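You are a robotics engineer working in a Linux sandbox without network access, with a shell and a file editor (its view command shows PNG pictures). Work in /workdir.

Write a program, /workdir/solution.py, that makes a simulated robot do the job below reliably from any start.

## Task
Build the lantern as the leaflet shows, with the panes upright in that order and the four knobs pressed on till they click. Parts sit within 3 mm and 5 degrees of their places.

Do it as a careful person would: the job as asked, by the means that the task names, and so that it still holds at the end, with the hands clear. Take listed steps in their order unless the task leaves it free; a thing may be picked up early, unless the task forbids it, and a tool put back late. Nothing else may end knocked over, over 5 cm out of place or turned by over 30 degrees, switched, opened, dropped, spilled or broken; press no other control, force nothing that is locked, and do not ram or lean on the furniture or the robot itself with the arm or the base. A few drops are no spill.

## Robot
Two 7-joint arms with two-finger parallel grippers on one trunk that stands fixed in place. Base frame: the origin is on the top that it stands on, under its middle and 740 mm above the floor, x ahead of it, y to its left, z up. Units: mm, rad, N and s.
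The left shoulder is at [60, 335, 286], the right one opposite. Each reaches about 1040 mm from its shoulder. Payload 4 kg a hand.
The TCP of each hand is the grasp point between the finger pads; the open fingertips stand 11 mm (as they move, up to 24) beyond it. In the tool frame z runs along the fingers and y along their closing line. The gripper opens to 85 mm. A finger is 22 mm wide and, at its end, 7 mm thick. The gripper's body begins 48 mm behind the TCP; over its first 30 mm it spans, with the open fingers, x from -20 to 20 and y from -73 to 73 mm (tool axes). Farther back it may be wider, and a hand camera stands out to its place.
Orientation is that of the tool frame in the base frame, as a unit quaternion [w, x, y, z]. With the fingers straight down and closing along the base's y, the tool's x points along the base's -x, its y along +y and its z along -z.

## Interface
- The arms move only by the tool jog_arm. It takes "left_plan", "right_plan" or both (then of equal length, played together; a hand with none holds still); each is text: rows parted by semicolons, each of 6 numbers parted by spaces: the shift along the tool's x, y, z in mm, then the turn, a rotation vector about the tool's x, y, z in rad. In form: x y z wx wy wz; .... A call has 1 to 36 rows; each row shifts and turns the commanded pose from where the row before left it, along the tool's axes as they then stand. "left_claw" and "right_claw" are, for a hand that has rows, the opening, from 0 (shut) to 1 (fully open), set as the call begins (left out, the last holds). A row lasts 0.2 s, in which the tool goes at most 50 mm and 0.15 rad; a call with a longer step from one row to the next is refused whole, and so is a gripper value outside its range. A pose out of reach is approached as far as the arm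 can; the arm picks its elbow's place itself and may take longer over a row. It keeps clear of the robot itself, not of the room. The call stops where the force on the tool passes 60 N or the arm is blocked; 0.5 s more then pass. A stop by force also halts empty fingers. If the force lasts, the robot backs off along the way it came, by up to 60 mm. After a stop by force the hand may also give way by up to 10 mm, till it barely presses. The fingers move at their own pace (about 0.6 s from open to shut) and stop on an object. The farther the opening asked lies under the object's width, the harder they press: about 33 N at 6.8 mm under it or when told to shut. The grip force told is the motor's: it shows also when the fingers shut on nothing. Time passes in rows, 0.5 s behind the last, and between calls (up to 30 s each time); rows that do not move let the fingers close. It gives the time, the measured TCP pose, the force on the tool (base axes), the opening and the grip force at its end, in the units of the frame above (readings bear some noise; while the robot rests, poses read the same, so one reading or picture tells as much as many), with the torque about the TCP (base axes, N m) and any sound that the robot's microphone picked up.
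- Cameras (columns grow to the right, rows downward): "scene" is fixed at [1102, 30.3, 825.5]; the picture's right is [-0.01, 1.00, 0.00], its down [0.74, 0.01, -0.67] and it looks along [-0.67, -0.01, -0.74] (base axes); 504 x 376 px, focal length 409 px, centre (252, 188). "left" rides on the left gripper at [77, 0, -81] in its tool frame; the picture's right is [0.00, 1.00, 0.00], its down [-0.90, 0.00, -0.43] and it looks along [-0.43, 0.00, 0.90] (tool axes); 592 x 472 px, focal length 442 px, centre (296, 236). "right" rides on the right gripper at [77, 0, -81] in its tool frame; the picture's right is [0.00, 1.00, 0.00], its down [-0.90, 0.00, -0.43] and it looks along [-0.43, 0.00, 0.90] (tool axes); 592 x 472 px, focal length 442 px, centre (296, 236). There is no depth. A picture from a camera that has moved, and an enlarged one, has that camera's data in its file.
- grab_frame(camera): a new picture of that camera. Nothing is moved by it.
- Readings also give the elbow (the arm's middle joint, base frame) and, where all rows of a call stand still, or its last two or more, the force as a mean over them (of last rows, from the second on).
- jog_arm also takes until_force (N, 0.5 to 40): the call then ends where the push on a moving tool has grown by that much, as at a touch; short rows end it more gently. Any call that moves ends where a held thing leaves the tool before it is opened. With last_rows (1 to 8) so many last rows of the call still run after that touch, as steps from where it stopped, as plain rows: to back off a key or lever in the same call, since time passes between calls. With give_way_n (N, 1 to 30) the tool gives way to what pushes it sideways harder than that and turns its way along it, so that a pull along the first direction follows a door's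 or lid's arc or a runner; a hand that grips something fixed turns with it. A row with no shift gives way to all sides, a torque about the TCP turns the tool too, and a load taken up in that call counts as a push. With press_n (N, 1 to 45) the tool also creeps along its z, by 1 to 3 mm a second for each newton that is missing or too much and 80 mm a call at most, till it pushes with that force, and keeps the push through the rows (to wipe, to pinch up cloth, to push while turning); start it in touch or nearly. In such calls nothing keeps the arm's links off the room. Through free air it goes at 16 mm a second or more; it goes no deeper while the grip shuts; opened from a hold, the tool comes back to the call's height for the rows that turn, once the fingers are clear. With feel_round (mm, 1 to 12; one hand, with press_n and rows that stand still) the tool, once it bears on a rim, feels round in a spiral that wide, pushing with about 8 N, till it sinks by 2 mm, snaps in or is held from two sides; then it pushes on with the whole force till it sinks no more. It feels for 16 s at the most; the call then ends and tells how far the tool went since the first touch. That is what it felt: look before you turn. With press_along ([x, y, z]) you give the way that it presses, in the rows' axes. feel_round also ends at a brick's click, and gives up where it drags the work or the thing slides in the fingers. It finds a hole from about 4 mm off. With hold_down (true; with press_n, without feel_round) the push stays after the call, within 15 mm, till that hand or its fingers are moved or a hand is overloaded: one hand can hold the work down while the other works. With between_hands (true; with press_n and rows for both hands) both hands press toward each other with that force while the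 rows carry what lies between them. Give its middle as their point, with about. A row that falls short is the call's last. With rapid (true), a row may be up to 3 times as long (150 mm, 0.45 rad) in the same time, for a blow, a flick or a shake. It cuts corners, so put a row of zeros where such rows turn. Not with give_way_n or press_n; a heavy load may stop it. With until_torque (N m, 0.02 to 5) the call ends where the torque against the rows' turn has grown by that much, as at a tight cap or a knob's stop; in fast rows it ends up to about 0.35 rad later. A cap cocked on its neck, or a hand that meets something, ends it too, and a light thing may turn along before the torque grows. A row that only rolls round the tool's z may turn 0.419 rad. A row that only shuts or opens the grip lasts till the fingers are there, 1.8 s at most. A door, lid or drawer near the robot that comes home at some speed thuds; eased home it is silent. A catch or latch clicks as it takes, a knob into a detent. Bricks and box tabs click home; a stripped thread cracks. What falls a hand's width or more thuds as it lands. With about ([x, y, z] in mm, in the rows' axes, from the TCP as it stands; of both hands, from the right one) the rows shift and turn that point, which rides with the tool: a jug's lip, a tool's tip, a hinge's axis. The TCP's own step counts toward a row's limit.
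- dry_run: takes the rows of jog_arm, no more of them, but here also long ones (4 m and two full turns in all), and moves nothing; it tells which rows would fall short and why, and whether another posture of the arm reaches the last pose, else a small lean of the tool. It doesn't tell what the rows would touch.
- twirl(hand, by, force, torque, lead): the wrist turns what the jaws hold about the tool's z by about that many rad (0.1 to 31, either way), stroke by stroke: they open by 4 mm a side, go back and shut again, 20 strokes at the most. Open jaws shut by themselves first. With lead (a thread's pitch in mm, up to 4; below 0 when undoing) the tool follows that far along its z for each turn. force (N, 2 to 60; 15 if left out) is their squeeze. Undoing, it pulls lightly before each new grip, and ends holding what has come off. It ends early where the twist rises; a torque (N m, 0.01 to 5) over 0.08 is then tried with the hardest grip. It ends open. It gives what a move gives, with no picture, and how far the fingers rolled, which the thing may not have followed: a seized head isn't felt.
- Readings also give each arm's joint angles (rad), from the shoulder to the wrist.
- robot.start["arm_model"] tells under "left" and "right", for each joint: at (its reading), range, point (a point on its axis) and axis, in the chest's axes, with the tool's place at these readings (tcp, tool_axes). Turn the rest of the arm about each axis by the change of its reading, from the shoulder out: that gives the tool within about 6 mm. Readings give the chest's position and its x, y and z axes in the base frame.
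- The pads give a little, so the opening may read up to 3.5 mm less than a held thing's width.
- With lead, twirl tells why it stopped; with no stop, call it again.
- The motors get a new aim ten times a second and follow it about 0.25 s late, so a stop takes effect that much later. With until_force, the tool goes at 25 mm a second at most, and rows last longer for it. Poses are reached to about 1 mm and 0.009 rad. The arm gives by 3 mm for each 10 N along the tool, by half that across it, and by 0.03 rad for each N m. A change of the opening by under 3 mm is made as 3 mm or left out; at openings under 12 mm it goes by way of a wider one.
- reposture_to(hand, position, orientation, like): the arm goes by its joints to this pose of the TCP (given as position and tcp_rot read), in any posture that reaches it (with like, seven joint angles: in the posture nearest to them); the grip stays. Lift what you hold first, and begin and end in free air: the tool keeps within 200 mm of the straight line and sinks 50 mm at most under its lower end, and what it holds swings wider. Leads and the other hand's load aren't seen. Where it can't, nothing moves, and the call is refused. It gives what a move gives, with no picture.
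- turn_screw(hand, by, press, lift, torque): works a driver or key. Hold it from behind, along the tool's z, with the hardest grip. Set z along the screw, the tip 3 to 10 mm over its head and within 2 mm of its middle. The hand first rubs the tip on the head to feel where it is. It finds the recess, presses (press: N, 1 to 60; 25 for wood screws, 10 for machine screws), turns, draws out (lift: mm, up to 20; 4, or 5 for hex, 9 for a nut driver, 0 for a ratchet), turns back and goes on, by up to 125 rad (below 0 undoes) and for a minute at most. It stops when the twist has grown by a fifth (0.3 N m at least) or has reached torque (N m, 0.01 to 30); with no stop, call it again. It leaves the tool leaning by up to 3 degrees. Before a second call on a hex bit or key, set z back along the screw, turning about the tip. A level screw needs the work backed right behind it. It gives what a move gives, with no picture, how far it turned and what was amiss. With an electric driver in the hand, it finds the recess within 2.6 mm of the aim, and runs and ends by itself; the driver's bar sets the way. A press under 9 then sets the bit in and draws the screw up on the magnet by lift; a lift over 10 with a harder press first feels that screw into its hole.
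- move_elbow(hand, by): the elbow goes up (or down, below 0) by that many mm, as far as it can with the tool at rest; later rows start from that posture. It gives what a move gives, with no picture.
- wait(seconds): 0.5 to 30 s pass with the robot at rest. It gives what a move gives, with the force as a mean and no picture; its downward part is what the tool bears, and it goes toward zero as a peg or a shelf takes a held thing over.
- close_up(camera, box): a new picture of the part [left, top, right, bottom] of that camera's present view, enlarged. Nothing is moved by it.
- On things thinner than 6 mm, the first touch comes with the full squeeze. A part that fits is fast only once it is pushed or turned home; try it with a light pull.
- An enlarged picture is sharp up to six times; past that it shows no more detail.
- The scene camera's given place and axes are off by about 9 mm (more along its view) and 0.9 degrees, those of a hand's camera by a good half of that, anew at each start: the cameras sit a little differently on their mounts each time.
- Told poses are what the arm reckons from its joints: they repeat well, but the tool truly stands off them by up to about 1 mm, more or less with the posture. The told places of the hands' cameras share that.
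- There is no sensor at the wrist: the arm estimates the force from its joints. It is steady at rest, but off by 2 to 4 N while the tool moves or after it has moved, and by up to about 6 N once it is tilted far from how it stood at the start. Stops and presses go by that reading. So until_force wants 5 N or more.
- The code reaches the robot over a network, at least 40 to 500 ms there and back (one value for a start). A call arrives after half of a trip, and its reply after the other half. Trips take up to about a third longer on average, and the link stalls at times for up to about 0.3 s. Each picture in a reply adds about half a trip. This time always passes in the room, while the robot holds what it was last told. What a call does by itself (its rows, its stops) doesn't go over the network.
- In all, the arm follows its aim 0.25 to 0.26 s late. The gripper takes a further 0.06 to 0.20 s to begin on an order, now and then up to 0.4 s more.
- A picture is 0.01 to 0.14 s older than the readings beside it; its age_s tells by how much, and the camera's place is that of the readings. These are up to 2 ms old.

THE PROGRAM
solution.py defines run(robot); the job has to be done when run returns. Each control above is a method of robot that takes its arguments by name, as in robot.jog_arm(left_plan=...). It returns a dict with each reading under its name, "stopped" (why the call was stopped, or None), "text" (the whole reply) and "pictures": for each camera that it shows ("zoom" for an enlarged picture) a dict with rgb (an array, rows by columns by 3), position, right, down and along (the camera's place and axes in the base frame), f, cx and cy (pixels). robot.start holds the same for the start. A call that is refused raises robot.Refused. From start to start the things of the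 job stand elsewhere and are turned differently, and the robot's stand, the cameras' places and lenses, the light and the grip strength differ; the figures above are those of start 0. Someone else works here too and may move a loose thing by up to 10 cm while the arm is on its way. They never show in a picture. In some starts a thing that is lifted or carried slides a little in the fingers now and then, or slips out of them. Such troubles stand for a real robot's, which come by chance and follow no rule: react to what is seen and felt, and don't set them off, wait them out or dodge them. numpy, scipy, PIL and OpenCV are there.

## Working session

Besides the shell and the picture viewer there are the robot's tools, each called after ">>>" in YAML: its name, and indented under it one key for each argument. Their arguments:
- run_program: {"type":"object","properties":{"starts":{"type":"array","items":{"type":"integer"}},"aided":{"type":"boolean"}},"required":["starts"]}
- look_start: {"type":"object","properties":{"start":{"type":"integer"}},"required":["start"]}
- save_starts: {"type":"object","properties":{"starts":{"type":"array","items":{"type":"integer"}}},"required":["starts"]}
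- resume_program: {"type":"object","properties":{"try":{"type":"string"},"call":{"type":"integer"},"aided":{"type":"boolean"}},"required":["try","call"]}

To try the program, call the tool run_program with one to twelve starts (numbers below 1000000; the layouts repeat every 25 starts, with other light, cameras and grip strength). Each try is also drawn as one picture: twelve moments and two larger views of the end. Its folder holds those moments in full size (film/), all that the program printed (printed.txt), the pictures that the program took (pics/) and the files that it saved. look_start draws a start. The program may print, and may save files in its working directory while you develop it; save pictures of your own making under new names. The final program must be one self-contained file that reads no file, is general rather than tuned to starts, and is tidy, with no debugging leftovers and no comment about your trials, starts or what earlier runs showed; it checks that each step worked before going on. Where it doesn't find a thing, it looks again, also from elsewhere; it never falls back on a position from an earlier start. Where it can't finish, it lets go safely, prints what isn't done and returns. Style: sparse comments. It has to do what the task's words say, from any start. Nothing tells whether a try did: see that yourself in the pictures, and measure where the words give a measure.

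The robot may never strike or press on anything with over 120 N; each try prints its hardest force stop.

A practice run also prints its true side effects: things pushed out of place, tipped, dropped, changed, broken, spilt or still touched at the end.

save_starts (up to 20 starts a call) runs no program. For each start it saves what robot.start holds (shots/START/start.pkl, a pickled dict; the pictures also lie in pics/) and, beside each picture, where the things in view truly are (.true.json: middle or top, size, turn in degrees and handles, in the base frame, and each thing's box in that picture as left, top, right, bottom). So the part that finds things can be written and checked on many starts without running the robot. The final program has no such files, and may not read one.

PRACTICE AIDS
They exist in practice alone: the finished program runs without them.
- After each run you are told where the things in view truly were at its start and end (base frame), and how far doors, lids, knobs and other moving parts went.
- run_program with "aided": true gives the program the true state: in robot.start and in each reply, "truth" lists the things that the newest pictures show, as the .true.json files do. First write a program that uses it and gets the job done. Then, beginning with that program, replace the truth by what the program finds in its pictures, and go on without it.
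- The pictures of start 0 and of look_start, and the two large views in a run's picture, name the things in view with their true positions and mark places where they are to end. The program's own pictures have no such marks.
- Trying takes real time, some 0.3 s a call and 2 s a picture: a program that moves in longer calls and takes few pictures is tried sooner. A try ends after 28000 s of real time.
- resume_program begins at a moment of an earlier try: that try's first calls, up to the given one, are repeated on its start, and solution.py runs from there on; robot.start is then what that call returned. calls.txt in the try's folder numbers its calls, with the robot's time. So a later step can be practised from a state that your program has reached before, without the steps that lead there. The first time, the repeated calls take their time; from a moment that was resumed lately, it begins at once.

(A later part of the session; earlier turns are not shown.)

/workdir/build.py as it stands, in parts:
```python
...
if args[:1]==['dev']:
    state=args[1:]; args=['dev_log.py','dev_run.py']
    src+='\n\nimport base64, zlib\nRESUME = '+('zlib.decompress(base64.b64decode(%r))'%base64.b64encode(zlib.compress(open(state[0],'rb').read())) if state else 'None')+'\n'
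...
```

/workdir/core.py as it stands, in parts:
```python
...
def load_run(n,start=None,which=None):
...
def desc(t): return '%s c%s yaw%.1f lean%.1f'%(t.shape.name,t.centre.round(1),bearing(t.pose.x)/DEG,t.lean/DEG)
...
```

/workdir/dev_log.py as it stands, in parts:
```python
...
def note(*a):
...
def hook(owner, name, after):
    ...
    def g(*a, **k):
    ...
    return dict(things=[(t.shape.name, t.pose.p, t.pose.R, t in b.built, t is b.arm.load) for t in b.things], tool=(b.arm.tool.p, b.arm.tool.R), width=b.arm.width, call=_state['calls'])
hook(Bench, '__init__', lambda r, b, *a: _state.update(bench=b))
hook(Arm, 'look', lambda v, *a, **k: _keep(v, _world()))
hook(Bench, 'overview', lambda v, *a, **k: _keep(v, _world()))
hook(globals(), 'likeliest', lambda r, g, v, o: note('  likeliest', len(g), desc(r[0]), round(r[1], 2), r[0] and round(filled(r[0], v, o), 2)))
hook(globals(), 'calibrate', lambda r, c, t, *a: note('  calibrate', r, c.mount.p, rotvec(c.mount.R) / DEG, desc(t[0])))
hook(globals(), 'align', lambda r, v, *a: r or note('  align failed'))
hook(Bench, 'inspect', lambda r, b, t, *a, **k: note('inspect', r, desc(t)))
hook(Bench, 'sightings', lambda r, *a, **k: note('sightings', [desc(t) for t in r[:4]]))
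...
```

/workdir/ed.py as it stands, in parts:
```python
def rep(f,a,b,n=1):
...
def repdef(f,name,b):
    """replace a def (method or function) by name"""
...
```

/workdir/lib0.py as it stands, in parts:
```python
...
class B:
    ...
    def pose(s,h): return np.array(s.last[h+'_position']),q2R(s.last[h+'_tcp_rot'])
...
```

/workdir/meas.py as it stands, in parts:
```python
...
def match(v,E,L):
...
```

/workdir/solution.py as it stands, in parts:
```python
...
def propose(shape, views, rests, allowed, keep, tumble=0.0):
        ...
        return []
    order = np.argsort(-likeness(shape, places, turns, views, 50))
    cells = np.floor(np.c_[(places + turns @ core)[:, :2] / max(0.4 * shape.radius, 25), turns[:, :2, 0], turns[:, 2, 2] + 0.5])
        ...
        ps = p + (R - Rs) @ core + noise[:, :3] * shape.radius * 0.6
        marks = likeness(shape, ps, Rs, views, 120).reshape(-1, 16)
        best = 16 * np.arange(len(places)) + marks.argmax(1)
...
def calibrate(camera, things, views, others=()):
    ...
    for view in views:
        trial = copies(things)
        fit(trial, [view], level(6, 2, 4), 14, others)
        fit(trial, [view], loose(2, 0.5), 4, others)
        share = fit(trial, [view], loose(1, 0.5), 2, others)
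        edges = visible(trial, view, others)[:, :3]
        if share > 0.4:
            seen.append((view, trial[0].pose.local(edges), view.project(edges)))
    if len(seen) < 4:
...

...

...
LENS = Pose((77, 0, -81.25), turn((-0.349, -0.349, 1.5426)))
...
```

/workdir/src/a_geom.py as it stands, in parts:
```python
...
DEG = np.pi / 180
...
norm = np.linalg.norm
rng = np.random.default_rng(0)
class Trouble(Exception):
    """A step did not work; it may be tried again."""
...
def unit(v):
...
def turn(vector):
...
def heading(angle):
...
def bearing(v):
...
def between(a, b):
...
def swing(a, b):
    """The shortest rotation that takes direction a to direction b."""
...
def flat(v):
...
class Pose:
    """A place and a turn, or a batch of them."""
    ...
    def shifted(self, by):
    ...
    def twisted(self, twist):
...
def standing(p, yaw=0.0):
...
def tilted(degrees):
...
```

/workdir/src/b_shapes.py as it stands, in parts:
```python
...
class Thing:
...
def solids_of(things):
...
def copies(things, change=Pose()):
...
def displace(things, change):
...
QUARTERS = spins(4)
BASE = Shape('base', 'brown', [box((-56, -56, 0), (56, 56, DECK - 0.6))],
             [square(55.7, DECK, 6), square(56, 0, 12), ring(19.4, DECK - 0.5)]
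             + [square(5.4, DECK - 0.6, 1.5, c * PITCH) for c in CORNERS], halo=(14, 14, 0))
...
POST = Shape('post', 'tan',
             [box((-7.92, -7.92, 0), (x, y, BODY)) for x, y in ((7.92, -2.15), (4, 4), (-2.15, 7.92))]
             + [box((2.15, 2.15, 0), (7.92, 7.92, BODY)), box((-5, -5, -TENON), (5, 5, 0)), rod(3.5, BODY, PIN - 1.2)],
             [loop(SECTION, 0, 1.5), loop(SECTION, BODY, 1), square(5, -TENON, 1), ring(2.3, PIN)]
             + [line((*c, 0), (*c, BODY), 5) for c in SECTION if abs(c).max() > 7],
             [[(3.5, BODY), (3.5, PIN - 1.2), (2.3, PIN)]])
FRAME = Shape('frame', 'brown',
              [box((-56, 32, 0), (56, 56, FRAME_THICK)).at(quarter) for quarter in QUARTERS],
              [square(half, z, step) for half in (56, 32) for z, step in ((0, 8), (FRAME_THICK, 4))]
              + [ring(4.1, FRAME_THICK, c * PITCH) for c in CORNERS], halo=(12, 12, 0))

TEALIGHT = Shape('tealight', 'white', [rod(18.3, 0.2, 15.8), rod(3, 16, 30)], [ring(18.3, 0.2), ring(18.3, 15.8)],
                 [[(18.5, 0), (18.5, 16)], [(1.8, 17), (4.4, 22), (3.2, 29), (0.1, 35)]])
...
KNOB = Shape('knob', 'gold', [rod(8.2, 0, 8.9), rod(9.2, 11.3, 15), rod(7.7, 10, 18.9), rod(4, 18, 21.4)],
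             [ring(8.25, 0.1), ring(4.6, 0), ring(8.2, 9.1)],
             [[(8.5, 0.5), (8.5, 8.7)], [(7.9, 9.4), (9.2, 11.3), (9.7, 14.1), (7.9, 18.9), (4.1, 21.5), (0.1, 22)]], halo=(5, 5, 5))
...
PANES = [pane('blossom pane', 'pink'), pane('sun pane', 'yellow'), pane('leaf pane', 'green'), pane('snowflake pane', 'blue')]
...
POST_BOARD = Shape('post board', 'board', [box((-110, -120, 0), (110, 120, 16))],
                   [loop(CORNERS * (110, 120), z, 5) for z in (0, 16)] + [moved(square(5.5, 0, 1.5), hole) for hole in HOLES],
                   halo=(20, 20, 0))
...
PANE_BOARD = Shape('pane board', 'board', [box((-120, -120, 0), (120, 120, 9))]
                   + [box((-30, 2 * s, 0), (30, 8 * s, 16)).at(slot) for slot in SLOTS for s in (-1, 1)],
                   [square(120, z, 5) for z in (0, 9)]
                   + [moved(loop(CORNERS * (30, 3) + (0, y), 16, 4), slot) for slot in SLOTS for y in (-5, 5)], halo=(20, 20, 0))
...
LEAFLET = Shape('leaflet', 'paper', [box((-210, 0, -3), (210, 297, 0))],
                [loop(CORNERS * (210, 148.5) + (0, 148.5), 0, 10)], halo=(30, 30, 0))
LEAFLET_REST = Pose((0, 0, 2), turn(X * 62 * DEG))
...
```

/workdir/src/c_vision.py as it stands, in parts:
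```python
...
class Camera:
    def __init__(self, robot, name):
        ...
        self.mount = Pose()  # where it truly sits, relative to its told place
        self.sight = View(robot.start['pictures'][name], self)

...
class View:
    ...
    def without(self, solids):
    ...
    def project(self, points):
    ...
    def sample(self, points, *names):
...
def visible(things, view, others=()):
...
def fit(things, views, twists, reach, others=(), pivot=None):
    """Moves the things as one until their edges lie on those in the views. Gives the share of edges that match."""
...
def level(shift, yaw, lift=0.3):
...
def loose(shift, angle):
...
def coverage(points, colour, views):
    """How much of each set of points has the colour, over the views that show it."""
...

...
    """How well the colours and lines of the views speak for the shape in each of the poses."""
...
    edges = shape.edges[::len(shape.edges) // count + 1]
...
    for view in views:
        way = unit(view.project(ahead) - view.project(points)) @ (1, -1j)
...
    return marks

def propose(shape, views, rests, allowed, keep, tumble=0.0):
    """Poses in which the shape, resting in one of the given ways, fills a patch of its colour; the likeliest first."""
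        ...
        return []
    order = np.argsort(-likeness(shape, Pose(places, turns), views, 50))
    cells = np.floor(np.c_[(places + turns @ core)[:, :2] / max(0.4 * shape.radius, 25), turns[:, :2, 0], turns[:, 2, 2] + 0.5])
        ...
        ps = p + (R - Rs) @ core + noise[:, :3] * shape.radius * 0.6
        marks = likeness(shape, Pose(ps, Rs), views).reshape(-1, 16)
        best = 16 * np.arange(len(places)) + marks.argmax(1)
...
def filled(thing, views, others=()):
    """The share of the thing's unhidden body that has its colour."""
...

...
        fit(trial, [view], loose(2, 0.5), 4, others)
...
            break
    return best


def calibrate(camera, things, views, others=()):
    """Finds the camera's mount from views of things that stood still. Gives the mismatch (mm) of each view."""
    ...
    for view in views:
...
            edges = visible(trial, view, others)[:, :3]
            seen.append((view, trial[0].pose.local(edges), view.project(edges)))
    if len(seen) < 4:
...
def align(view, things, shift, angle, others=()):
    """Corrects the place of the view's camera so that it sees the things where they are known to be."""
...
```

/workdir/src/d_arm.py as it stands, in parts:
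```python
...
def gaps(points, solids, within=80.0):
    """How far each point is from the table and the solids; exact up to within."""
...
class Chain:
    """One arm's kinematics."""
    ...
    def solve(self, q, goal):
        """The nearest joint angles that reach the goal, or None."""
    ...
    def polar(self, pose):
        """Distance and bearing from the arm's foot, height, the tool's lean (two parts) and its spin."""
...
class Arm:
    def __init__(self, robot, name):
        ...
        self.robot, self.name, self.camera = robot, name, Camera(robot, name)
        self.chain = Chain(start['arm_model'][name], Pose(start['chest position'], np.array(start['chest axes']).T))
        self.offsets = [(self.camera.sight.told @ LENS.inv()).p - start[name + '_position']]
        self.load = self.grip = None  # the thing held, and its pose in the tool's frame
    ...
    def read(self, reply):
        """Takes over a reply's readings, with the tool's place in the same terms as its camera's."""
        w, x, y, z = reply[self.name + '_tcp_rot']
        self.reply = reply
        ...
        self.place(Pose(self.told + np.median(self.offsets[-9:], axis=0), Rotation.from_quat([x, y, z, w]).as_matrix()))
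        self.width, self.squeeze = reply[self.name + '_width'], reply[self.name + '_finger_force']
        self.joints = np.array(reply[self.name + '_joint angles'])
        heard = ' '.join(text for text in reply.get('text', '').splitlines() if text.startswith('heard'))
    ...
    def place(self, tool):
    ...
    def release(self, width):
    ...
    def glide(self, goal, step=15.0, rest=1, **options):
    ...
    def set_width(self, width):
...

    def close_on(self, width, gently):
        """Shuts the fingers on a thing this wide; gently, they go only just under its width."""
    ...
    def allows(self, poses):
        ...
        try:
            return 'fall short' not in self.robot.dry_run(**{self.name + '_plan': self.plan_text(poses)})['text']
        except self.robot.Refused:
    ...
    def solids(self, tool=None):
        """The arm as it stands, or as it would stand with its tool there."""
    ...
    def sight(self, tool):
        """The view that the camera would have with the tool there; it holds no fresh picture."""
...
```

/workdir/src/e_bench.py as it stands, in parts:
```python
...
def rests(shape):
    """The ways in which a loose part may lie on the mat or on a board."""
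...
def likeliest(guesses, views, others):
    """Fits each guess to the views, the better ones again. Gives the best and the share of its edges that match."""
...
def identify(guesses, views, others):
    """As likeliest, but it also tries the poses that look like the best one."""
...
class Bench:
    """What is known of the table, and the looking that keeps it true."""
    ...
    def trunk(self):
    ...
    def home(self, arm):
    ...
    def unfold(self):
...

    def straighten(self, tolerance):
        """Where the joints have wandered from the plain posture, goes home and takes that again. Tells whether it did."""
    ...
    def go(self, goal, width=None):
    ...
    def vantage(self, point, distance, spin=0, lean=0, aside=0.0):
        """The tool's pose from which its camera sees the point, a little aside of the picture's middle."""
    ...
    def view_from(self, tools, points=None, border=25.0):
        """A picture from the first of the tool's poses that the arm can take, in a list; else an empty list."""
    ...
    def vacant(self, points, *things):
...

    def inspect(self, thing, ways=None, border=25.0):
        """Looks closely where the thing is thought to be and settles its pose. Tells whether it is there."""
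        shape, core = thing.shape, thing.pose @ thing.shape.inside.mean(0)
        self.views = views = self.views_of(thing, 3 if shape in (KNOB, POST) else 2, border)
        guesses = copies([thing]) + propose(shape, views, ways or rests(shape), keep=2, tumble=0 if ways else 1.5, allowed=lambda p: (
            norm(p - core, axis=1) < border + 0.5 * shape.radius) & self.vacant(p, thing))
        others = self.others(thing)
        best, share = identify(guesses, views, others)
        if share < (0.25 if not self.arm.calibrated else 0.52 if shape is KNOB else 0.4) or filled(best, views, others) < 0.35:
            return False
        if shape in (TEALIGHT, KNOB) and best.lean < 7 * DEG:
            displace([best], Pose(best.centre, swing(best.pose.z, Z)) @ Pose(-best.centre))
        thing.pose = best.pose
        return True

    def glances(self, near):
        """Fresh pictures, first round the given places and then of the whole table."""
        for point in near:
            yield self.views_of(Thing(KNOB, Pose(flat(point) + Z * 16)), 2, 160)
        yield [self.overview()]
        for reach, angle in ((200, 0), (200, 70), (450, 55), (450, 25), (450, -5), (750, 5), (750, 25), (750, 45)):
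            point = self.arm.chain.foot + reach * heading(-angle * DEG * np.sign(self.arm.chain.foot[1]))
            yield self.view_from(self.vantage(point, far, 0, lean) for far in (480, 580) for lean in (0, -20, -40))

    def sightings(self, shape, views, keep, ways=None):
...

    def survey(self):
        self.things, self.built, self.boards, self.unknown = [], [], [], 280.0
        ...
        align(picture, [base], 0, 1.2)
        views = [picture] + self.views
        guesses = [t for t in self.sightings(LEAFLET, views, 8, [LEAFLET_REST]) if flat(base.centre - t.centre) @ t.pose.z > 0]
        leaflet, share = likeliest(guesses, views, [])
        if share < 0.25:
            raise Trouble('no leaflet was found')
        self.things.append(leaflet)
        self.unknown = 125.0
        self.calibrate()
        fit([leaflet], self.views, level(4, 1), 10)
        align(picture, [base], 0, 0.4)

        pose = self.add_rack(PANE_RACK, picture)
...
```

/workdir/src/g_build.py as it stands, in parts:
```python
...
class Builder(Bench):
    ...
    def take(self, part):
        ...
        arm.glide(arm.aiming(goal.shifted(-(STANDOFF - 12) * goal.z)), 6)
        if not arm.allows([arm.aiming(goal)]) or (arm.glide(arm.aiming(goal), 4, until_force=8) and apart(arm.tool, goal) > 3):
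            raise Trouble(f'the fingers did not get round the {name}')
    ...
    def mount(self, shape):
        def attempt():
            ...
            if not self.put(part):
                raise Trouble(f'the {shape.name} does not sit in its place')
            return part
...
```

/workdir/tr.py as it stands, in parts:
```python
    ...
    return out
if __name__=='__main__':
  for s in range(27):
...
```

```bash
cd /workdir && cat > t.py <<'E'
from ed import *
repdef('c','likeness','''def likeness(shape, poses, views, count=120):
    """How well the colours and lines of the views speak for the shape in each of the poses."""
    marks = sum(weight * coverage(poses @ points[:count], colour, views) for (colour, weight), points in shape.cues.items())
    edges = shape.edges[::len(shape.edges) // count + 1]
    points, ahead = poses @ edges[:, :3], poses @ (edges[:, :3] + edges[:, 3:])
    for view in views:
        way = unit(view.project(ahead) - view.project(points)) @ (1, -1j)
        marks += (view.sample(points, 'lines')[0] * way ** 2).real.mean(-1) * 1.5 / len(views)
    return marks''')
rep('c','likeness(shape, places, turns, views, 50)','likeness(shape, Pose(places, turns), views, 50)')
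rep('c','likeness(shape, ps, Rs, views, 120)','likeness(shape, Pose(ps, Rs), views)')
rep('c','''def calibrate(camera''','''def locate(things, view, others=()):
    """Fits copies of the things to a view whose camera may sit well off its told place. Gives them and the match."""
    best = (None, 0.0)
    for scatter in (0, 5, 5, 8, 8, 8, 12, 12, 12, 12, 16, 16):
        trial = copies(things, Pose(rng.normal(0, scatter, 3)))
        fit(trial, [view], level(6, 2, 7), 14, others)
        fit(trial, [view], loose(2, 0.5), 4, others)
        best = max(best, (trial, fit(trial, [view], loose(1, 0.5), 2, others)), key=lambda result: result[1])
        if best[1] > 0.65:
            break
    return best


def calibrate(camera''')
rep('c','''        trial = copies(things)
        fit(trial, [view], level(6, 2, 4), 14, others)
        fit(trial, [view], loose(2, 0.5), 4, others)
        share = fit(trial, [view], loose(1, 0.5), 2, others)
        edges = visible(trial, view, others)[:, :3]
        if share > 0.4:
''','''        trial, share = locate(things, view, others)
        if share > 0.45:
            edges = visible(trial, view, others)[:, :3]
''')
E
python3 t.py; cat > t.py <<'E'
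from core import *
import time
from tr import truth
for s,vs,p,yaw in ((7,(1,2),(432.5,67.9),151),(7,(3,4),(708.8,266.6),121),(8,(1,2),(421.7,3.3),43),(9,(1,2),(478,-180),70),(1,(1,2),None,0),(5,(1,2),None,0)):
    if p is None: t=[t for t in truth(s) if 'base' in t['name']][0]; p=t['centre'][:2]; yaw=t['yaw']
    V=load_run(16,s,vs); V[0].camera.mount=Pose()
    for v in V:
        t0=time.time(); tr,sh=locate([Thing(BASE,standing((*p,0),yaw*DEG))],v); print(s,desc(tr[0]),round(sh,2),filled(tr[0],[v]).round(2),round(time.time()-t0,1))
for s in (8,9,1,5):
    V=load_run(16,s,range(3,9)); t=[t for t in truth(s) if 'base' in t['name']][0]
    for k in range(3):
        V[0].camera.mount=Pose().twisted(rng.normal(0,1,6)*[5,5,9,.01,.01,.01]*(k>0))
        b=Thing(BASE,standing(flat(t['centre']+rng.normal(0,8,3)),(t['yaw']+rng.normal(0,1.5))*DEG)); t0=time.time()
        print(s,[calibrate(V[0].camera,[b],V) for _ in range(2)],V[0].camera.mount.p,desc(b),round(time.time()-t0))
E
python3 t.py
```

```text
7 base c[430.   56.9  -4.8] yaw151.2 lean0.9 0.88 0.98 0.2
7 base c[419.4  70.2  -8.5] yaw151.2 lean0.9 0.88 0.92 0.1
7 base c[693.6 274.2 -10.8] yaw121.3 lean0.5 0.3 0.47 0.6
7 base c[691.1 268.5  -2. ] yaw121.0 lean0.4 0.26 0.51 0.8
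8 base c[415.9  12.7   2.2] yaw43.2 lean0.3 0.86 0.96 0.1
8 base c[422.4   3.2   2.6] yaw43.2 lean0.4 0.84 0.91 0.1
9 base c[ 477.8 -189.3   16. ] yaw70.7 lean0.4 0.93 0.94 0.1
9 base c[ 474.8 -190.2   13.7] yaw70.6 lean0.6 0.89 0.89 0.1
1 base c[ 454.3 -171.6    5.2] yaw11.6 lean0.4 0.9 0.96 0.1
1 base c[ 456.1 -171.9    5.8] yaw11.7 lean0.4 0.84 0.97 0.1
5 base c[446.7  58.7  22. ] yaw15.9 lean0.3 0.83 0.99 0.1
5 base c[444.9  57.2  22.5] yaw15.8 lean0.1 0.79 0.96 0.1
8 [array([0.25, 0.18, 0.33, 0.26, 0.24, 0.31]), array([0.24, 0.18, 0.33, 0.26, 0.24, 0.3 ])] [  6.94  -0.48 -10.4 ] base c[413.    3.6   9.7] yaw43.3 lean0.0 1
8 [array([0.23, 0.2 , 0.33, 0.27, 0.24, 0.31]), array([0.24, 0.18, 0.33, 0.26, 0.24, 0.3 ])] [  6.94  -0.48 -10.4 ] base c[413.    3.6   9.7] yaw43.3 lean0.0 1
8 [array([0.25, 0.17, 0.33, 0.26, 0.24, 0.31]), array([0.24, 0.18, 0.33, 0.26, 0.24, 0.3 ])] [  6.94  -0.48 -10.4 ] base c[413.    3.6   9.7] yaw43.3 lean0.0 2
9 [array([0.2 , 0.26, 0.17, 0.08, 0.19, 0.18]), array([0.2 , 0.26, 0.17, 0.08, 0.19, 0.18])] [-5.5  -1.5   6.38] base c[ 479.  -179.7    9.7] yaw-19.8 lean0.0 1
9 [array([0.19, 0.25, 0.16, 0.08, 0.13]), array([0.2 , 0.26, 0.17, 0.08, 0.19, 0.18])] [-5.5  -1.5   6.38] base c[ 479.  -179.7    9.7] yaw-19.8 lean0.0 2
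9 [array([0.2 , 0.25, 0.17, 0.08, 0.19, 0.18]), array([0.2 , 0.26, 0.17, 0.08, 0.19, 0.18])] [-5.5  -1.5   6.38] base c[ 479.  -179.7    9.7] yaw-19.8 lean0.0 2
1 [array([0.1 , 0.12, 0.14, 0.22, 0.13]), array([0.09, 0.11, 0.03, 0.13, 0.22, 0.13])] [ 3.21 -2.77 -7.47] base c[ 458.4 -179.7    9.7] yaw11.9 lean0.0 1
1 [array([0.1 , 0.12, 0.04, 0.14, 0.23, 0.13]), array([0.1 , 0.11, 0.03, 0.13, 0.22, 0.13])] [ 3.21 -2.77 -7.47] base c[ 458.4 -179.7    9.7] yaw11.9 lean0.0 1
1 [array([0.09, 0.11, 0.03, 0.12, 0.22, 0.13]), array([0.09, 0.11, 0.03, 0.13, 0.22, 0.13])] [ 3.21 -2.77 -7.47] base c[ 458.4 -179.7    9.7] yaw11.9 lean0.0 2
5 [array([0.16, 0.19, 0.15, 0.14, 0.19, 0.22]), array([0.16, 0.18, 0.15, 0.14, 0.19, 0.22])] [ 1.26 -2.81 10.69] base c[445.1  59.    9.7] yaw15.9 lean0.0 1
5 [array([0.16, 0.18, 0.14, 0.14, 0.19, 0.21]), array([0.16, 0.18, 0.15, 0.14, 0.19, 0.22])] [ 1.26 -2.81 10.69] base c[445.1  59.    9.7] yaw15.9 lean0.0 2
5 [array([0.17, 0.1 , 0.09, 0.18, 0.19]), array([0.16, 0.19, 0.15, 0.14, 0.19, 0.22])] [ 1.26 -2.81 10.69] base c[445.1  59.    9.7] yaw15.9 lean0.0 2
```

```bash
cd /workdir && cat > t.py <<'E'
from ed import *
rep('c','''    best = (None, 0.0)
    for scatter''','''    best = (things, 0.0)
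    for scatter''')
repdef('e','inspect','''    def inspect(self, thing, ways=None, border=25.0):
        """Looks closely where the thing is thought to be and settles its pose. Tells whether it is there."""
        shape, core, others = thing.shape, thing.pose @ thing.shape.inside.mean(0), self.others(thing)
        count = 1 if not self.arm.calibrated else 3 if shape in (KNOB, POST) else 2
        self.views = views = self.views_of(thing, count, border)
        if not views:
            return False
        guesses = copies([thing]) + propose(shape, views, ways or rests(shape), keep=2, tumble=0 if ways else 1.5, allowed=lambda p: (
            norm(p - core, axis=1) < border + 0.5 * shape.radius) & self.vacant(p, thing))
        if self.arm.calibrated:
            best, share = identify(guesses, views, others)
        else:
            (best,), share = max((locate([guess], views[0], others) for guess in guesses), key=lambda result: result[1])
        if share < (0.52 if shape in (KNOB, BASE) else 0.4) or filled(best, views, others) < 0.35:
            return False
        if shape in (TEALIGHT, KNOB) and best.lean < 7 * DEG:
            displace([best], Pose(best.centre, swing(best.pose.z, Z)) @ Pose(-best.centre))
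        thing.pose = best.pose if self.arm.calibrated else standing(flat(best.pose.p), bearing(best.pose.x))
        return True''')
rep('e','''    def survey(self):''','''    def add_leaflet(self, views):
        """Finds the leaflet on its stand, which faces the work."""
        self.things = [t for t in self.things if t.shape is not LEAFLET]
        guesses = [likeliest([t], views, [])[0] for t in self.sightings(LEAFLET, views, 8, [LEAFLET_REST])
                   if flat(self.built[0].centre - t.centre) @ t.pose.z > 0 and filled(t, views) > 0.42]
        if not guesses:
            raise Trouble('no leaflet was found')
        self.things.append(max(guesses, key=lambda t: likeness(LEAFLET, t.pose, views) + filled(t, views)))
        return self.things[-1]

    def survey(self):''')
rep('e','''        views = [picture] + self.views
        guesses = [t for t in self.sightings(LEAFLET, views, 8, [LEAFLET_REST]) if flat(base.centre - t.centre) @ t.pose.z > 0]
        leaflet, share = likeliest(guesses, views, [])
        if share < 0.25:
            raise Trouble('no leaflet was found')
        self.things.append(leaflet)
        self.unknown = 125.0
        self.calibrate()
        fit([leaflet], self.views, level(4, 1), 10)
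        align(picture, [base], 0, 0.4)
''','''        leaflet = self.add_leaflet([picture])
        above = self.glance(leaflet.centre)
        self.add_leaflet([picture] + above)
        self.unknown = 125.0
        self.calibrate()
        align(picture, [base], 0, 0.6)
        self.add_leaflet([picture] + above)
''')
rep('e','''    def glances(self''','''    def glance(self, point):
        return self.view_from(self.vantage(point, far, 0, lean) for far in (480, 580, 400) for lean in (0, -20, -40))

    def glances(self''')
rep('e','''            point = self.arm.chain.foot + reach * heading(-angle * DEG * np.sign(self.arm.chain.foot[1]))
            yield self.view_from(self.vantage(point, far, 0, lean) for far in (480, 580) for lean in (0, -20, -40))
''','''            yield self.glance(self.arm.chain.foot + reach * heading(-angle * DEG * np.sign(self.arm.chain.foot[1])))
''')
rep('dev_log.py',"hook(Bench, 'inspect'","hook(Bench, 'add_leaflet', lambda r, b, v: note('leaflet', len(v), desc(r)))\nhook(Bench, 'straighten', lambda r, b, t: r and note('STRAIGHTENED', t))\nhook(Bench, 'inspect'")
rep('dev_log.py',"lambda r, g, v, o: note('  likeliest'","lambda r, g, v, o: g and g[0].shape is not LEAFLET and note('  likeliest'")
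E
python3 t.py
cat > sim.py <<'E'
# kinematic offline simulation with perfect vision:  sim.py starts... [drop=P] [seed=N] [v]
from core import *
from tr import truth
import time,core
G=core.__dict__
opt=dict(a.split('=') for a in sys.argv[1:] if '=' in a); VERB='v' in sys.argv
class Kin(FakeRobot):
    def __init__(s,start):
        super().__init__(start); s.t=0; s.A={}
        for n in ('left','right'):
            c=Chain(s.start['arm_model'][n],Pose(s.start['chest position'],np.array(s.start['chest axes']).T)); q=np.array(s.start[n+'_joint angles'])
            w,x,y,z=s.start[n+'_tcp_rot']
            s.A[n]=dict(c=c,q=q,aim=Pose(s.start[n+'_position'],Rotation.from_quat([x,y,z,w]).as_matrix()),w=85,f=0)
            s.start['pictures'][n].update(s.pic(n))
        s.held=0
    def pic(s,n):
        if n=='scene': return s.start['pictures'][n]
        P=s.A[n]['aim']@LENS; return dict(s.start['pictures'][n],position=P.p,right=P.x,down=P.y,along=P.z)
    def reply(s,text=''):
        r=dict(stopped=None,text=text,t=s.t)
        for n,a in s.A.items():
            x,y,z,w=Rotation.from_matrix(a['aim'].R).as_quat()
            r.update({n+'_tcp_rot':[w,x,y,z],n+'_position':a['aim'].p,n+'_width':a['w'],n+'_finger_force':a['f'],n+'_joint angles':a['q']})
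        return r
    def play(s,k):
        n='left' if 'left_plan' in k else 'right'; a=s.A[n]; aim,q,ok=a['aim'],a['q'],True
        for row in k[n+'_plan'].split(';'):
            v=np.array(row.split(),float); aim=aim@Pose(v[:3],turn(v[3:])); q2=a['c'].solve(q,aim)
            if q2 is None: ok=False
            else: q=q2
        return n,a,aim,q,ok
    def dry_run(s,**k): s.t+=.3; return s.reply('' if s.play(k)[4] else 'fall short')
    def jog_arm(s,**k):
        n,a,aim,q,ok=s.play(k); a.update(aim=aim,q=q); s.t+=.8+.2*k[n+'_plan'].count(';')
        for row in k[n+'_plan'].split(';'):
            v=np.array(row.split(),float); assert norm(v[:3])<=50 and norm(v[3:])<=.15,v
        if not ok: log('SHORT',a['c'].polar(aim),q)
        if n+'_claw' in k: w=k[n+'_claw']*85; a['w']=max(w,s.held); a['f']=30*(w<s.held); s.held*=w<s.held
        return s.reply()
    def reposture_to(s,hand,position,orientation,like):
        w,x,y,z=orientation; s.A[hand].update(aim=Pose(position,Rotation.from_quat([x,y,z,w]).as_matrix()),q=np.array(like)); s.t+=7; return s.reply()
    def grab_frame(s,camera): return dict(pictures={camera:s.pic(camera)})
    def close_up(s,camera,box): return dict(pictures={'zoom':s.pic(camera)})
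EV=[]
def log(*a):
    EV.append(a[0])
    if VERB: print('   ',*a,flush=True)
def rest(shape,xy,R,others):
    t=Thing(shape,Pose(flat((*xy[:2],0))-flat(R@shape.centre)+Z*200,R))
    for _ in range(60): t.pose=t.pose.shifted(-Z*gaps(t.pose@shape.hull,others,300).min())
    return t
def layout(s,r):
    T=truth(s); g=lambda n:[t for t in T if t['name'].endswith(n)]; P=lambda t,z=0:standing(flat(t['centre'])+Z*z,t['yaw']*DEG)
    base=Thing(BASE,P(g('base')[0])); posts=[Thing(POST,P(t,16)) for t in g('post')]
    pb=Thing(POST_BOARD,Pose(flat(np.mean([p.pose.p for p in posts],0)),posts[0].pose.R)@Pose(-Y*75))
    panes=[Thing(p,P(g(p.name)[0],9)) for p in PANES]
    qb=Thing(PANE_BOARD,Pose(flat(np.mean([p.pose.p for p in panes],0)),panes[0].pose.R)@Pose(X*75))
    L=P(g('leaflet')[0]) if g('leaflet') else pb.pose@Pose((225,263,0))
    W=[base,Thing(LEAFLET,L@Pose(-Y*93)@LEAFLET_REST),qb,pb,Thing(FRAME,P(g('frame')[0],9))]+posts+panes
    K=g('knob')
    while len(K)<4: K.append(dict(centre=pb.pose@(-80+50*len(K),-90,0),tilt=0))
    for sh,ts in ((TEALIGHT,g('tealight')),(KNOB,K)):
        for t in ts: W.append(rest(sh,t['centre'],turn(Z*r.uniform(0,7))@turn(Y*t['tilt']*DEG),pb.solids))
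    return W
def settle(b,part,lean_only=False):
    sh=part.shape; lean=part.lean/DEG
    if sh in (TEALIGHT,KNOB):
        new=(0 if lean<55 else 136) if sh is TEALIGHT else (0 if lean<25 else 86 if lean<120 else 150)
        part.pose=rest(sh,part.centre,turn(Z*bearing(part.pose.z))@turn(Y*new*DEG),solids_of(b.boards)).pose
def drop(b,part,r):
    sh=part.shape
    for _ in range(500):
        xy=part.centre+r.uniform()*(b.built[0].centre-part.centre)+r.normal(0,60,3); yaw=turn(Z*r.uniform(0,7))
        R=yaw@{TEALIGHT:tilted(r.choice([0,136])),KNOB:tilted(r.choice([0,86,86,150])),POST:tilted(90)@QUARTERS[r.integers(4)],FRAME:Pose()}.get(sh,tilted(90)@QUARTERS[1]).R
        t=rest(sh,xy,R,b.others(part))
        low=(t.pose@sh.hull)[:,2].min()
        if low<17 and gaps(flat(t.centre)[None]+Z*low,b.others(part))[0]<2 and gaps(t.pose@sh.hull+Z*5,b.trunk()).min()>1 and t.centre[0]>30: part.pose=t.pose; return
def simulate(s,seed,pdrop):
    r=np.random.default_rng(seed*100+s); R=Kin(s); b=Builder(R); del EV[:]; b.plans=[]; b.r=r; b.pdrop=pdrop
    b.picture=b.scene.sight.without([x for a in b.arms for x in a.solids()])
    b.unfold(); b.things=layout(s,r); b.built=b.things[:1]; b.boards=b.things[2:4]
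    t0=time.time()
    try:
        if not b.glance(b.things[1].centre): log('NOGLANCE')
        b.unknown=0; b.calibrate(); b.build(); b.leave(); res='ok'
    except Trouble as e: res='FAIL at %d: %s'%(len(b.built),e)
    from collections import Counter
    print(s,res,'t%.0f cpu%.0f maxplan%.1f'%(R.t,time.time()-t0,max(b.plans)),'takes',len(b.plans),dict(Counter(e for e in EV if e not in('plan','put'))),flush=True)
    return b
G['fit']=lambda *a,**k:.8; G['align']=lambda *a,**k:True; G['calibrate']=lambda c,t,v,o:np.zeros(len(v))
def inspect(b,thing,ways=None,border=25):
    n=3 if thing.shape in (KNOB,POST) else 2; v=b.views_of(thing,n,border)
    if len(v)<n: log('FEWVIEWS',desc(thing),len(v))
    return True
Bench.inspect=inspect
def wrapm(c,n,f):
    o=getattr(c,n); setattr(c,n,lambda *a,**k:f(o,*a,**k))
def close_on(o,a,width,gently): a.robot.held=0; a.set_width(width+6); a.robot.held=width; a.set_width(0)
wrapm(Arm,'close_on',close_on)
def plan(o,p,*a):
    t=time.time()
    try: r=o(p,*a)
    finally: B[0].plans.append(time.time()-t)
    log('plan',desc(p.part),r[0].name,'tilt',round(between(r[1].hand.z,-Z)/DEG),r[1].exact,r[1].hand.p,r[3],r[0].chain.polar(r[2]),'%.1fs'%(time.time()-t)); return r
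wrapm(Planner,'grasp',plan); B=[None]
wrapm(Builder,'__init__',lambda o,b,r:(o(b,r),B.__setitem__(0,b))[0])
def put(o,b,p):
    if b.r.uniform()<b.pdrop:
        b.arm.release(85); b.go(b.home(b.arm)); drop(b,p,b.r); raise Trouble('drop '+p.shape.name.split()[-1])
    r=o(b,p); log('put',r,desc(p),b.arm.chain.polar(b.arm.tool))
    if not r: settle(b,p)
    return r
wrapm(Builder,'put',put)
def lower(b,part,target,depth): b.arm.glide(b.arm.tool.shifted(target.p-part.pose.p-Z*SLACK*(not depth))); return True
Builder.lower=lower
def jog(o,a,poses,width=None,**k):
    r=o(a,poses,width,**k); a.clicks+='press_n' in k
    return 'touch' if a.width==0 and k.get('until_force')==7 else r
wrapm(Arm,'jog',jog)
wrapm(Trouble,'__init__',lambda o,e,m:(o(e,m),log(m.replace('the ','').replace('does not sit in its place','stop')))[0])
wrapm(Bench,'straighten',lambda o,b,t:(lambda q,r:(r and log('str%.1f'%t,q),r)[1])(b.arm.joints,o(b,t)))
wrapm(Arm,'travel',lambda o,a,g,*x,**k:o(a,g,*x,**k) or log('noway',a.name,a.chain.polar(a.aim),a.chain.polar(g)))
if __name__=='__main__':
    for s in [int(a) for a in sys.argv[1:] if a.isdigit()]: simulate(s,int(opt.get('seed',0)),float(opt.get('drop',0)))
E
export OMP_NUM_THREADS=1; timeout 550 python3 sim.py 18 v 2>&1 | cut -c1-220
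```

```text
    plan tealight c[ 347.  -304.    31.1] yaw160.1 lean0.0 right tilt 0 True [-0.    0.   29.38] 51 [288.18   0.09  45.38   0.     0.     0.09] 0.4s
    put True tealight c[ 529.  -217.    31.1] yaw-166.0 lean0.0 [482.42   0.24  95.38  -0.    -0.     0.01]
    plan post c[ 328.  -135.    68.4] yaw0.0 lean0.0 right tilt 0 True [ 0. -0. 90.] 30 [331.43   0.63 106.     0.     0.    -0.63] 1.4s
    put True post c[ 477.1 -245.8   72.4] yaw-16.0 lean0.0 [425.47   0.2  160.    -0.    -0.    -0.48]
    plan post c[ 276.  -135.    68.4] yaw0.0 lean0.0 right tilt 0 True [ 0. -0. 90.] 30 [291.     0.73 106.     0.     0.    -0.73] 1.2s
    put True post c[ 557.8 -268.9   72.4] yaw74.0 lean0.0 [501.53   0.12 160.     0.     0.     1.17]
    plan post c[ 224.  -135.    68.4] yaw0.0 lean0.0 right tilt 0 True [ 0.  0. 98.] 30 [254.8    0.87 114.     0.     0.     0.7 ] 1.2s
    put True post c[ 500.2 -165.1   72.4] yaw-106.0 lean0.0 [470.09   0.36 168.    -0.    -0.    -0.64]
    noway right [308.35   1.23 240.19   0.     0.    -1.05] [198.51   1.55 232.72  -0.17  -0.31  -0.5 ]
    str0.6 [ 0.5   0.15 -0.81  1.98  0.12  1.06 -1.19]
    plan post c[ 172.  -135.    68.4] yaw0.0 lean0.0 right tilt 8 True [ 0.    1.83 97.88] 30 [226.46   1.05 113.88  -0.06   0.11   0.52] 1.1s
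    put True post c[ 580.9 -188.2   72.4] yaw164.0 lean0.0 [535.62   0.25 167.45   0.11  -0.07  -2.1 ]
    plan blossom pane c[ 681.  -169.    58.5] yaw-5.0 lean0.0 right tilt 0 True [-0.  0. 92.] 17 [641.53   0.25 101.     0.     0.    -0.34] 0.2s
    put True blossom pane c[ 517.4 -257.4   69.5] yaw164.0 lean0.0 [463.15   0.16 162.     0.     0.    -0.44]
    plan sun pane c[ 672.  -285.    58.5] yaw-5.0 lean0.0 right tilt 0 True [-0.  0. 92.] 17 [613.65   0.07 101.     0.     0.    -0.16] 0.2s
    put True sun pane c[ 569.4 -228.6   69.5] yaw-106.0 lean0.0 [519.37   0.2  162.     0.     0.     1.09]
    plan leaf pane c[ 686.  -111.    58.5] yaw-5.0 lean0.0 right tilt 0 True [-0.  0. 92.] 17 [663.2    0.34 101.     0.     0.    -0.42] 0.2s
    put True leaf pane c[ 540.6 -176.6   69.5] yaw164.0 lean0.0 [504.46   0.31 162.     0.     0.    -0.59]
    plan snowflake pane c[ 677.  -227.    58.5] yaw-5.0 lean0.0 right tilt 0 True [-0.  0. 92.] 17 [625.54   0.17 101.     0.     0.    -0.25] 0.2s
    put True snowflake pane c[ 488.6 -205.4   69.5] yaw-106.0 lean0.0 [446.36   0.28 162.     0.     0.     1.01]
    plan frame c[ 822. -285.   14.] yaw33.0 lean0.0 right tilt 15 True [-6.16 44.   27.99] 38 [737.07   0.11  36.99   0.12  -0.23   0.47] 0.1s
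    put True frame c[ 529. -217.  125.] yaw-16.0 lean0.0 [489.83   0.33 196.29  -0.15  -0.21  -0.61]
    plan knob c[ 320.  -300.    26.7] yaw28.9 lean0.0 right tilt 8 True [-1.96  0.   27.87] 33.4 [263.68   0.12  43.87  -0.01   0.13   0.04] 0.6s
    put True knob c[ 580.9 -188.2  140.7] yaw-166.0 lean0.0 [548.38   0.27 207.44   0.     0.13  -0.02]
    plan knob c[ 242.  -198.    26.7] yaw-72.3 lean0.0 right tilt 15 True [-3.88  0.   27.49] 33.4 [228.71   0.63  43.49  -0.01   0.26   0.03] 0.5s
    put True knob c[ 477.  -245.8  140.7] yaw-166.0 lean0.0 [442.27   0.2  205.79  -0.01   0.26   0.04]
    plan knob c[ 270.  -300.    26.7] yaw33.2 lean0.0 right tilt 15 True [-3.88  0.   27.49] 33.4 [216.     0.14  43.49   0.02   0.26  -0.08] 0.6s
    put True knob c[ 557.8 -269.   140.7] yaw-176.0 lean0.0 [518.33   0.12 205.79   0.01   0.26  -0.05]
    plan knob c[ 231.  -308.    26.7] yaw112.6 lean0.0 right tilt 23 True [-6.89  0.   29.63] 33.4 [179.28   0.12  45.63   0.03   0.39  -0.08] 0.4s
    put True knob c[ 500.2 -165.1  140.7] yaw-156.0 lean0.0 [496.07   0.36 205.82  -0.02   0.39   0.06]
18 ok t603 cpu15 maxplan1.4 takes 14 {'noway': 1, 'str0.6': 1}
```

```bash
cd /workdir && export OMP_NUM_THREADS=1; (timeout 570 python3 sim.py $(seq 0 12) > v/s1.txt 2>&1 &  timeout 570 python3 sim.py $(seq 13 24) > v/s2.txt 2>&1; wait); cat v/s1.txt v/s2.txt | cut -c1-260
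```

```text
0 ok t705 cpu16 maxplan1.4 takes 15 {'noway': 1, 'str0.6': 1, 'str1.4': 1, 'knob stop': 1}
1 ok t607 cpu15 maxplan1.3 takes 14 {'noway': 1, 'str0.6': 1}
2 ok t686 cpu16 maxplan1.2 takes 15 {'str1.4': 2, 'knob stop': 1}
3 ok t651 cpu18 maxplan1.6 takes 14 {'noway': 5, 'str0.6': 1}
4 ok t636 cpu14 maxplan1.2 takes 14 {'noway': 1, 'str0.6': 1, 'str1.4': 1}
5 ok t661 cpu16 maxplan1.6 takes 14 {'noway': 1, 'str0.6': 1}
6 ok t696 cpu18 maxplan1.4 takes 15 {'noway': 4, 'str1.4': 1, 'knob stop': 1}
7 ok t658 cpu16 maxplan1.2 takes 14 {'noway': 2, 'str0.6': 1}
8 ok t670 cpu15 maxplan1.2 takes 14 {'noway': 3, 'str0.6': 2}
9 ok t618 cpu15 maxplan1.2 takes 15 {'tealight stop': 1, 'noway': 1}
10 ok t605 cpu14 maxplan1.2 takes 14 {}
11 ok t610 cpu15 maxplan1.2 takes 14 {'noway': 1, 'str0.6': 1}
12 ok t602 cpu17 maxplan3.7 takes 14 {'noway': 1, 'str0.6': 1}
13 ok t648 cpu16 maxplan1.3 takes 14 {'noway': 4}
14 ok t658 cpu16 maxplan1.2 takes 14 {'noway': 2, 'str0.6': 1}
15 ok t689 cpu17 maxplan1.5 takes 14 {'noway': 4, 'str0.6': 3}
16 ok t618 cpu14 maxplan1.2 takes 14 {'noway': 1, 'str0.6': 1}
17 ok t753 cpu19 maxplan1.3 takes 16 {'noway': 5, 'str0.6': 3, 'left arm found no free way': 1, 'SHORT': 1, 'knob stop': 1, 'str1.4': 1}
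18 ok t603 cpu15 maxplan1.2 takes 14 {'noway': 1, 'str0.6': 1}
19 ok t609 cpu15 maxplan1.5 takes 14 {'noway': 1, 'str0.6': 1}
20 ok t637 cpu17 maxplan1.6 takes 15 {'noway': 1, 'str0.6': 1, 'knob stop': 1}
21 ok t659 cpu17 maxplan1.3 takes 14 {'noway': 5, 'str0.6': 1}
22 ok t753 cpu20 maxplan1.3 takes 18 {'tealight stop': 1, 'SHORT': 3, 'noway': 11, 'str0.6': 4, 'right arm found no free way': 3, 'knob stop': 1}
23 ok t714 cpu17 maxplan1.3 takes 14 {'str1.4': 2, 'noway': 2, 'str0.6': 1}
24 ok t675 cpu16 maxplan1.3 takes 16 {'noway': 5, 'str0.6': 2, 'right arm found no free way': 1, 'knob stop': 1}
```

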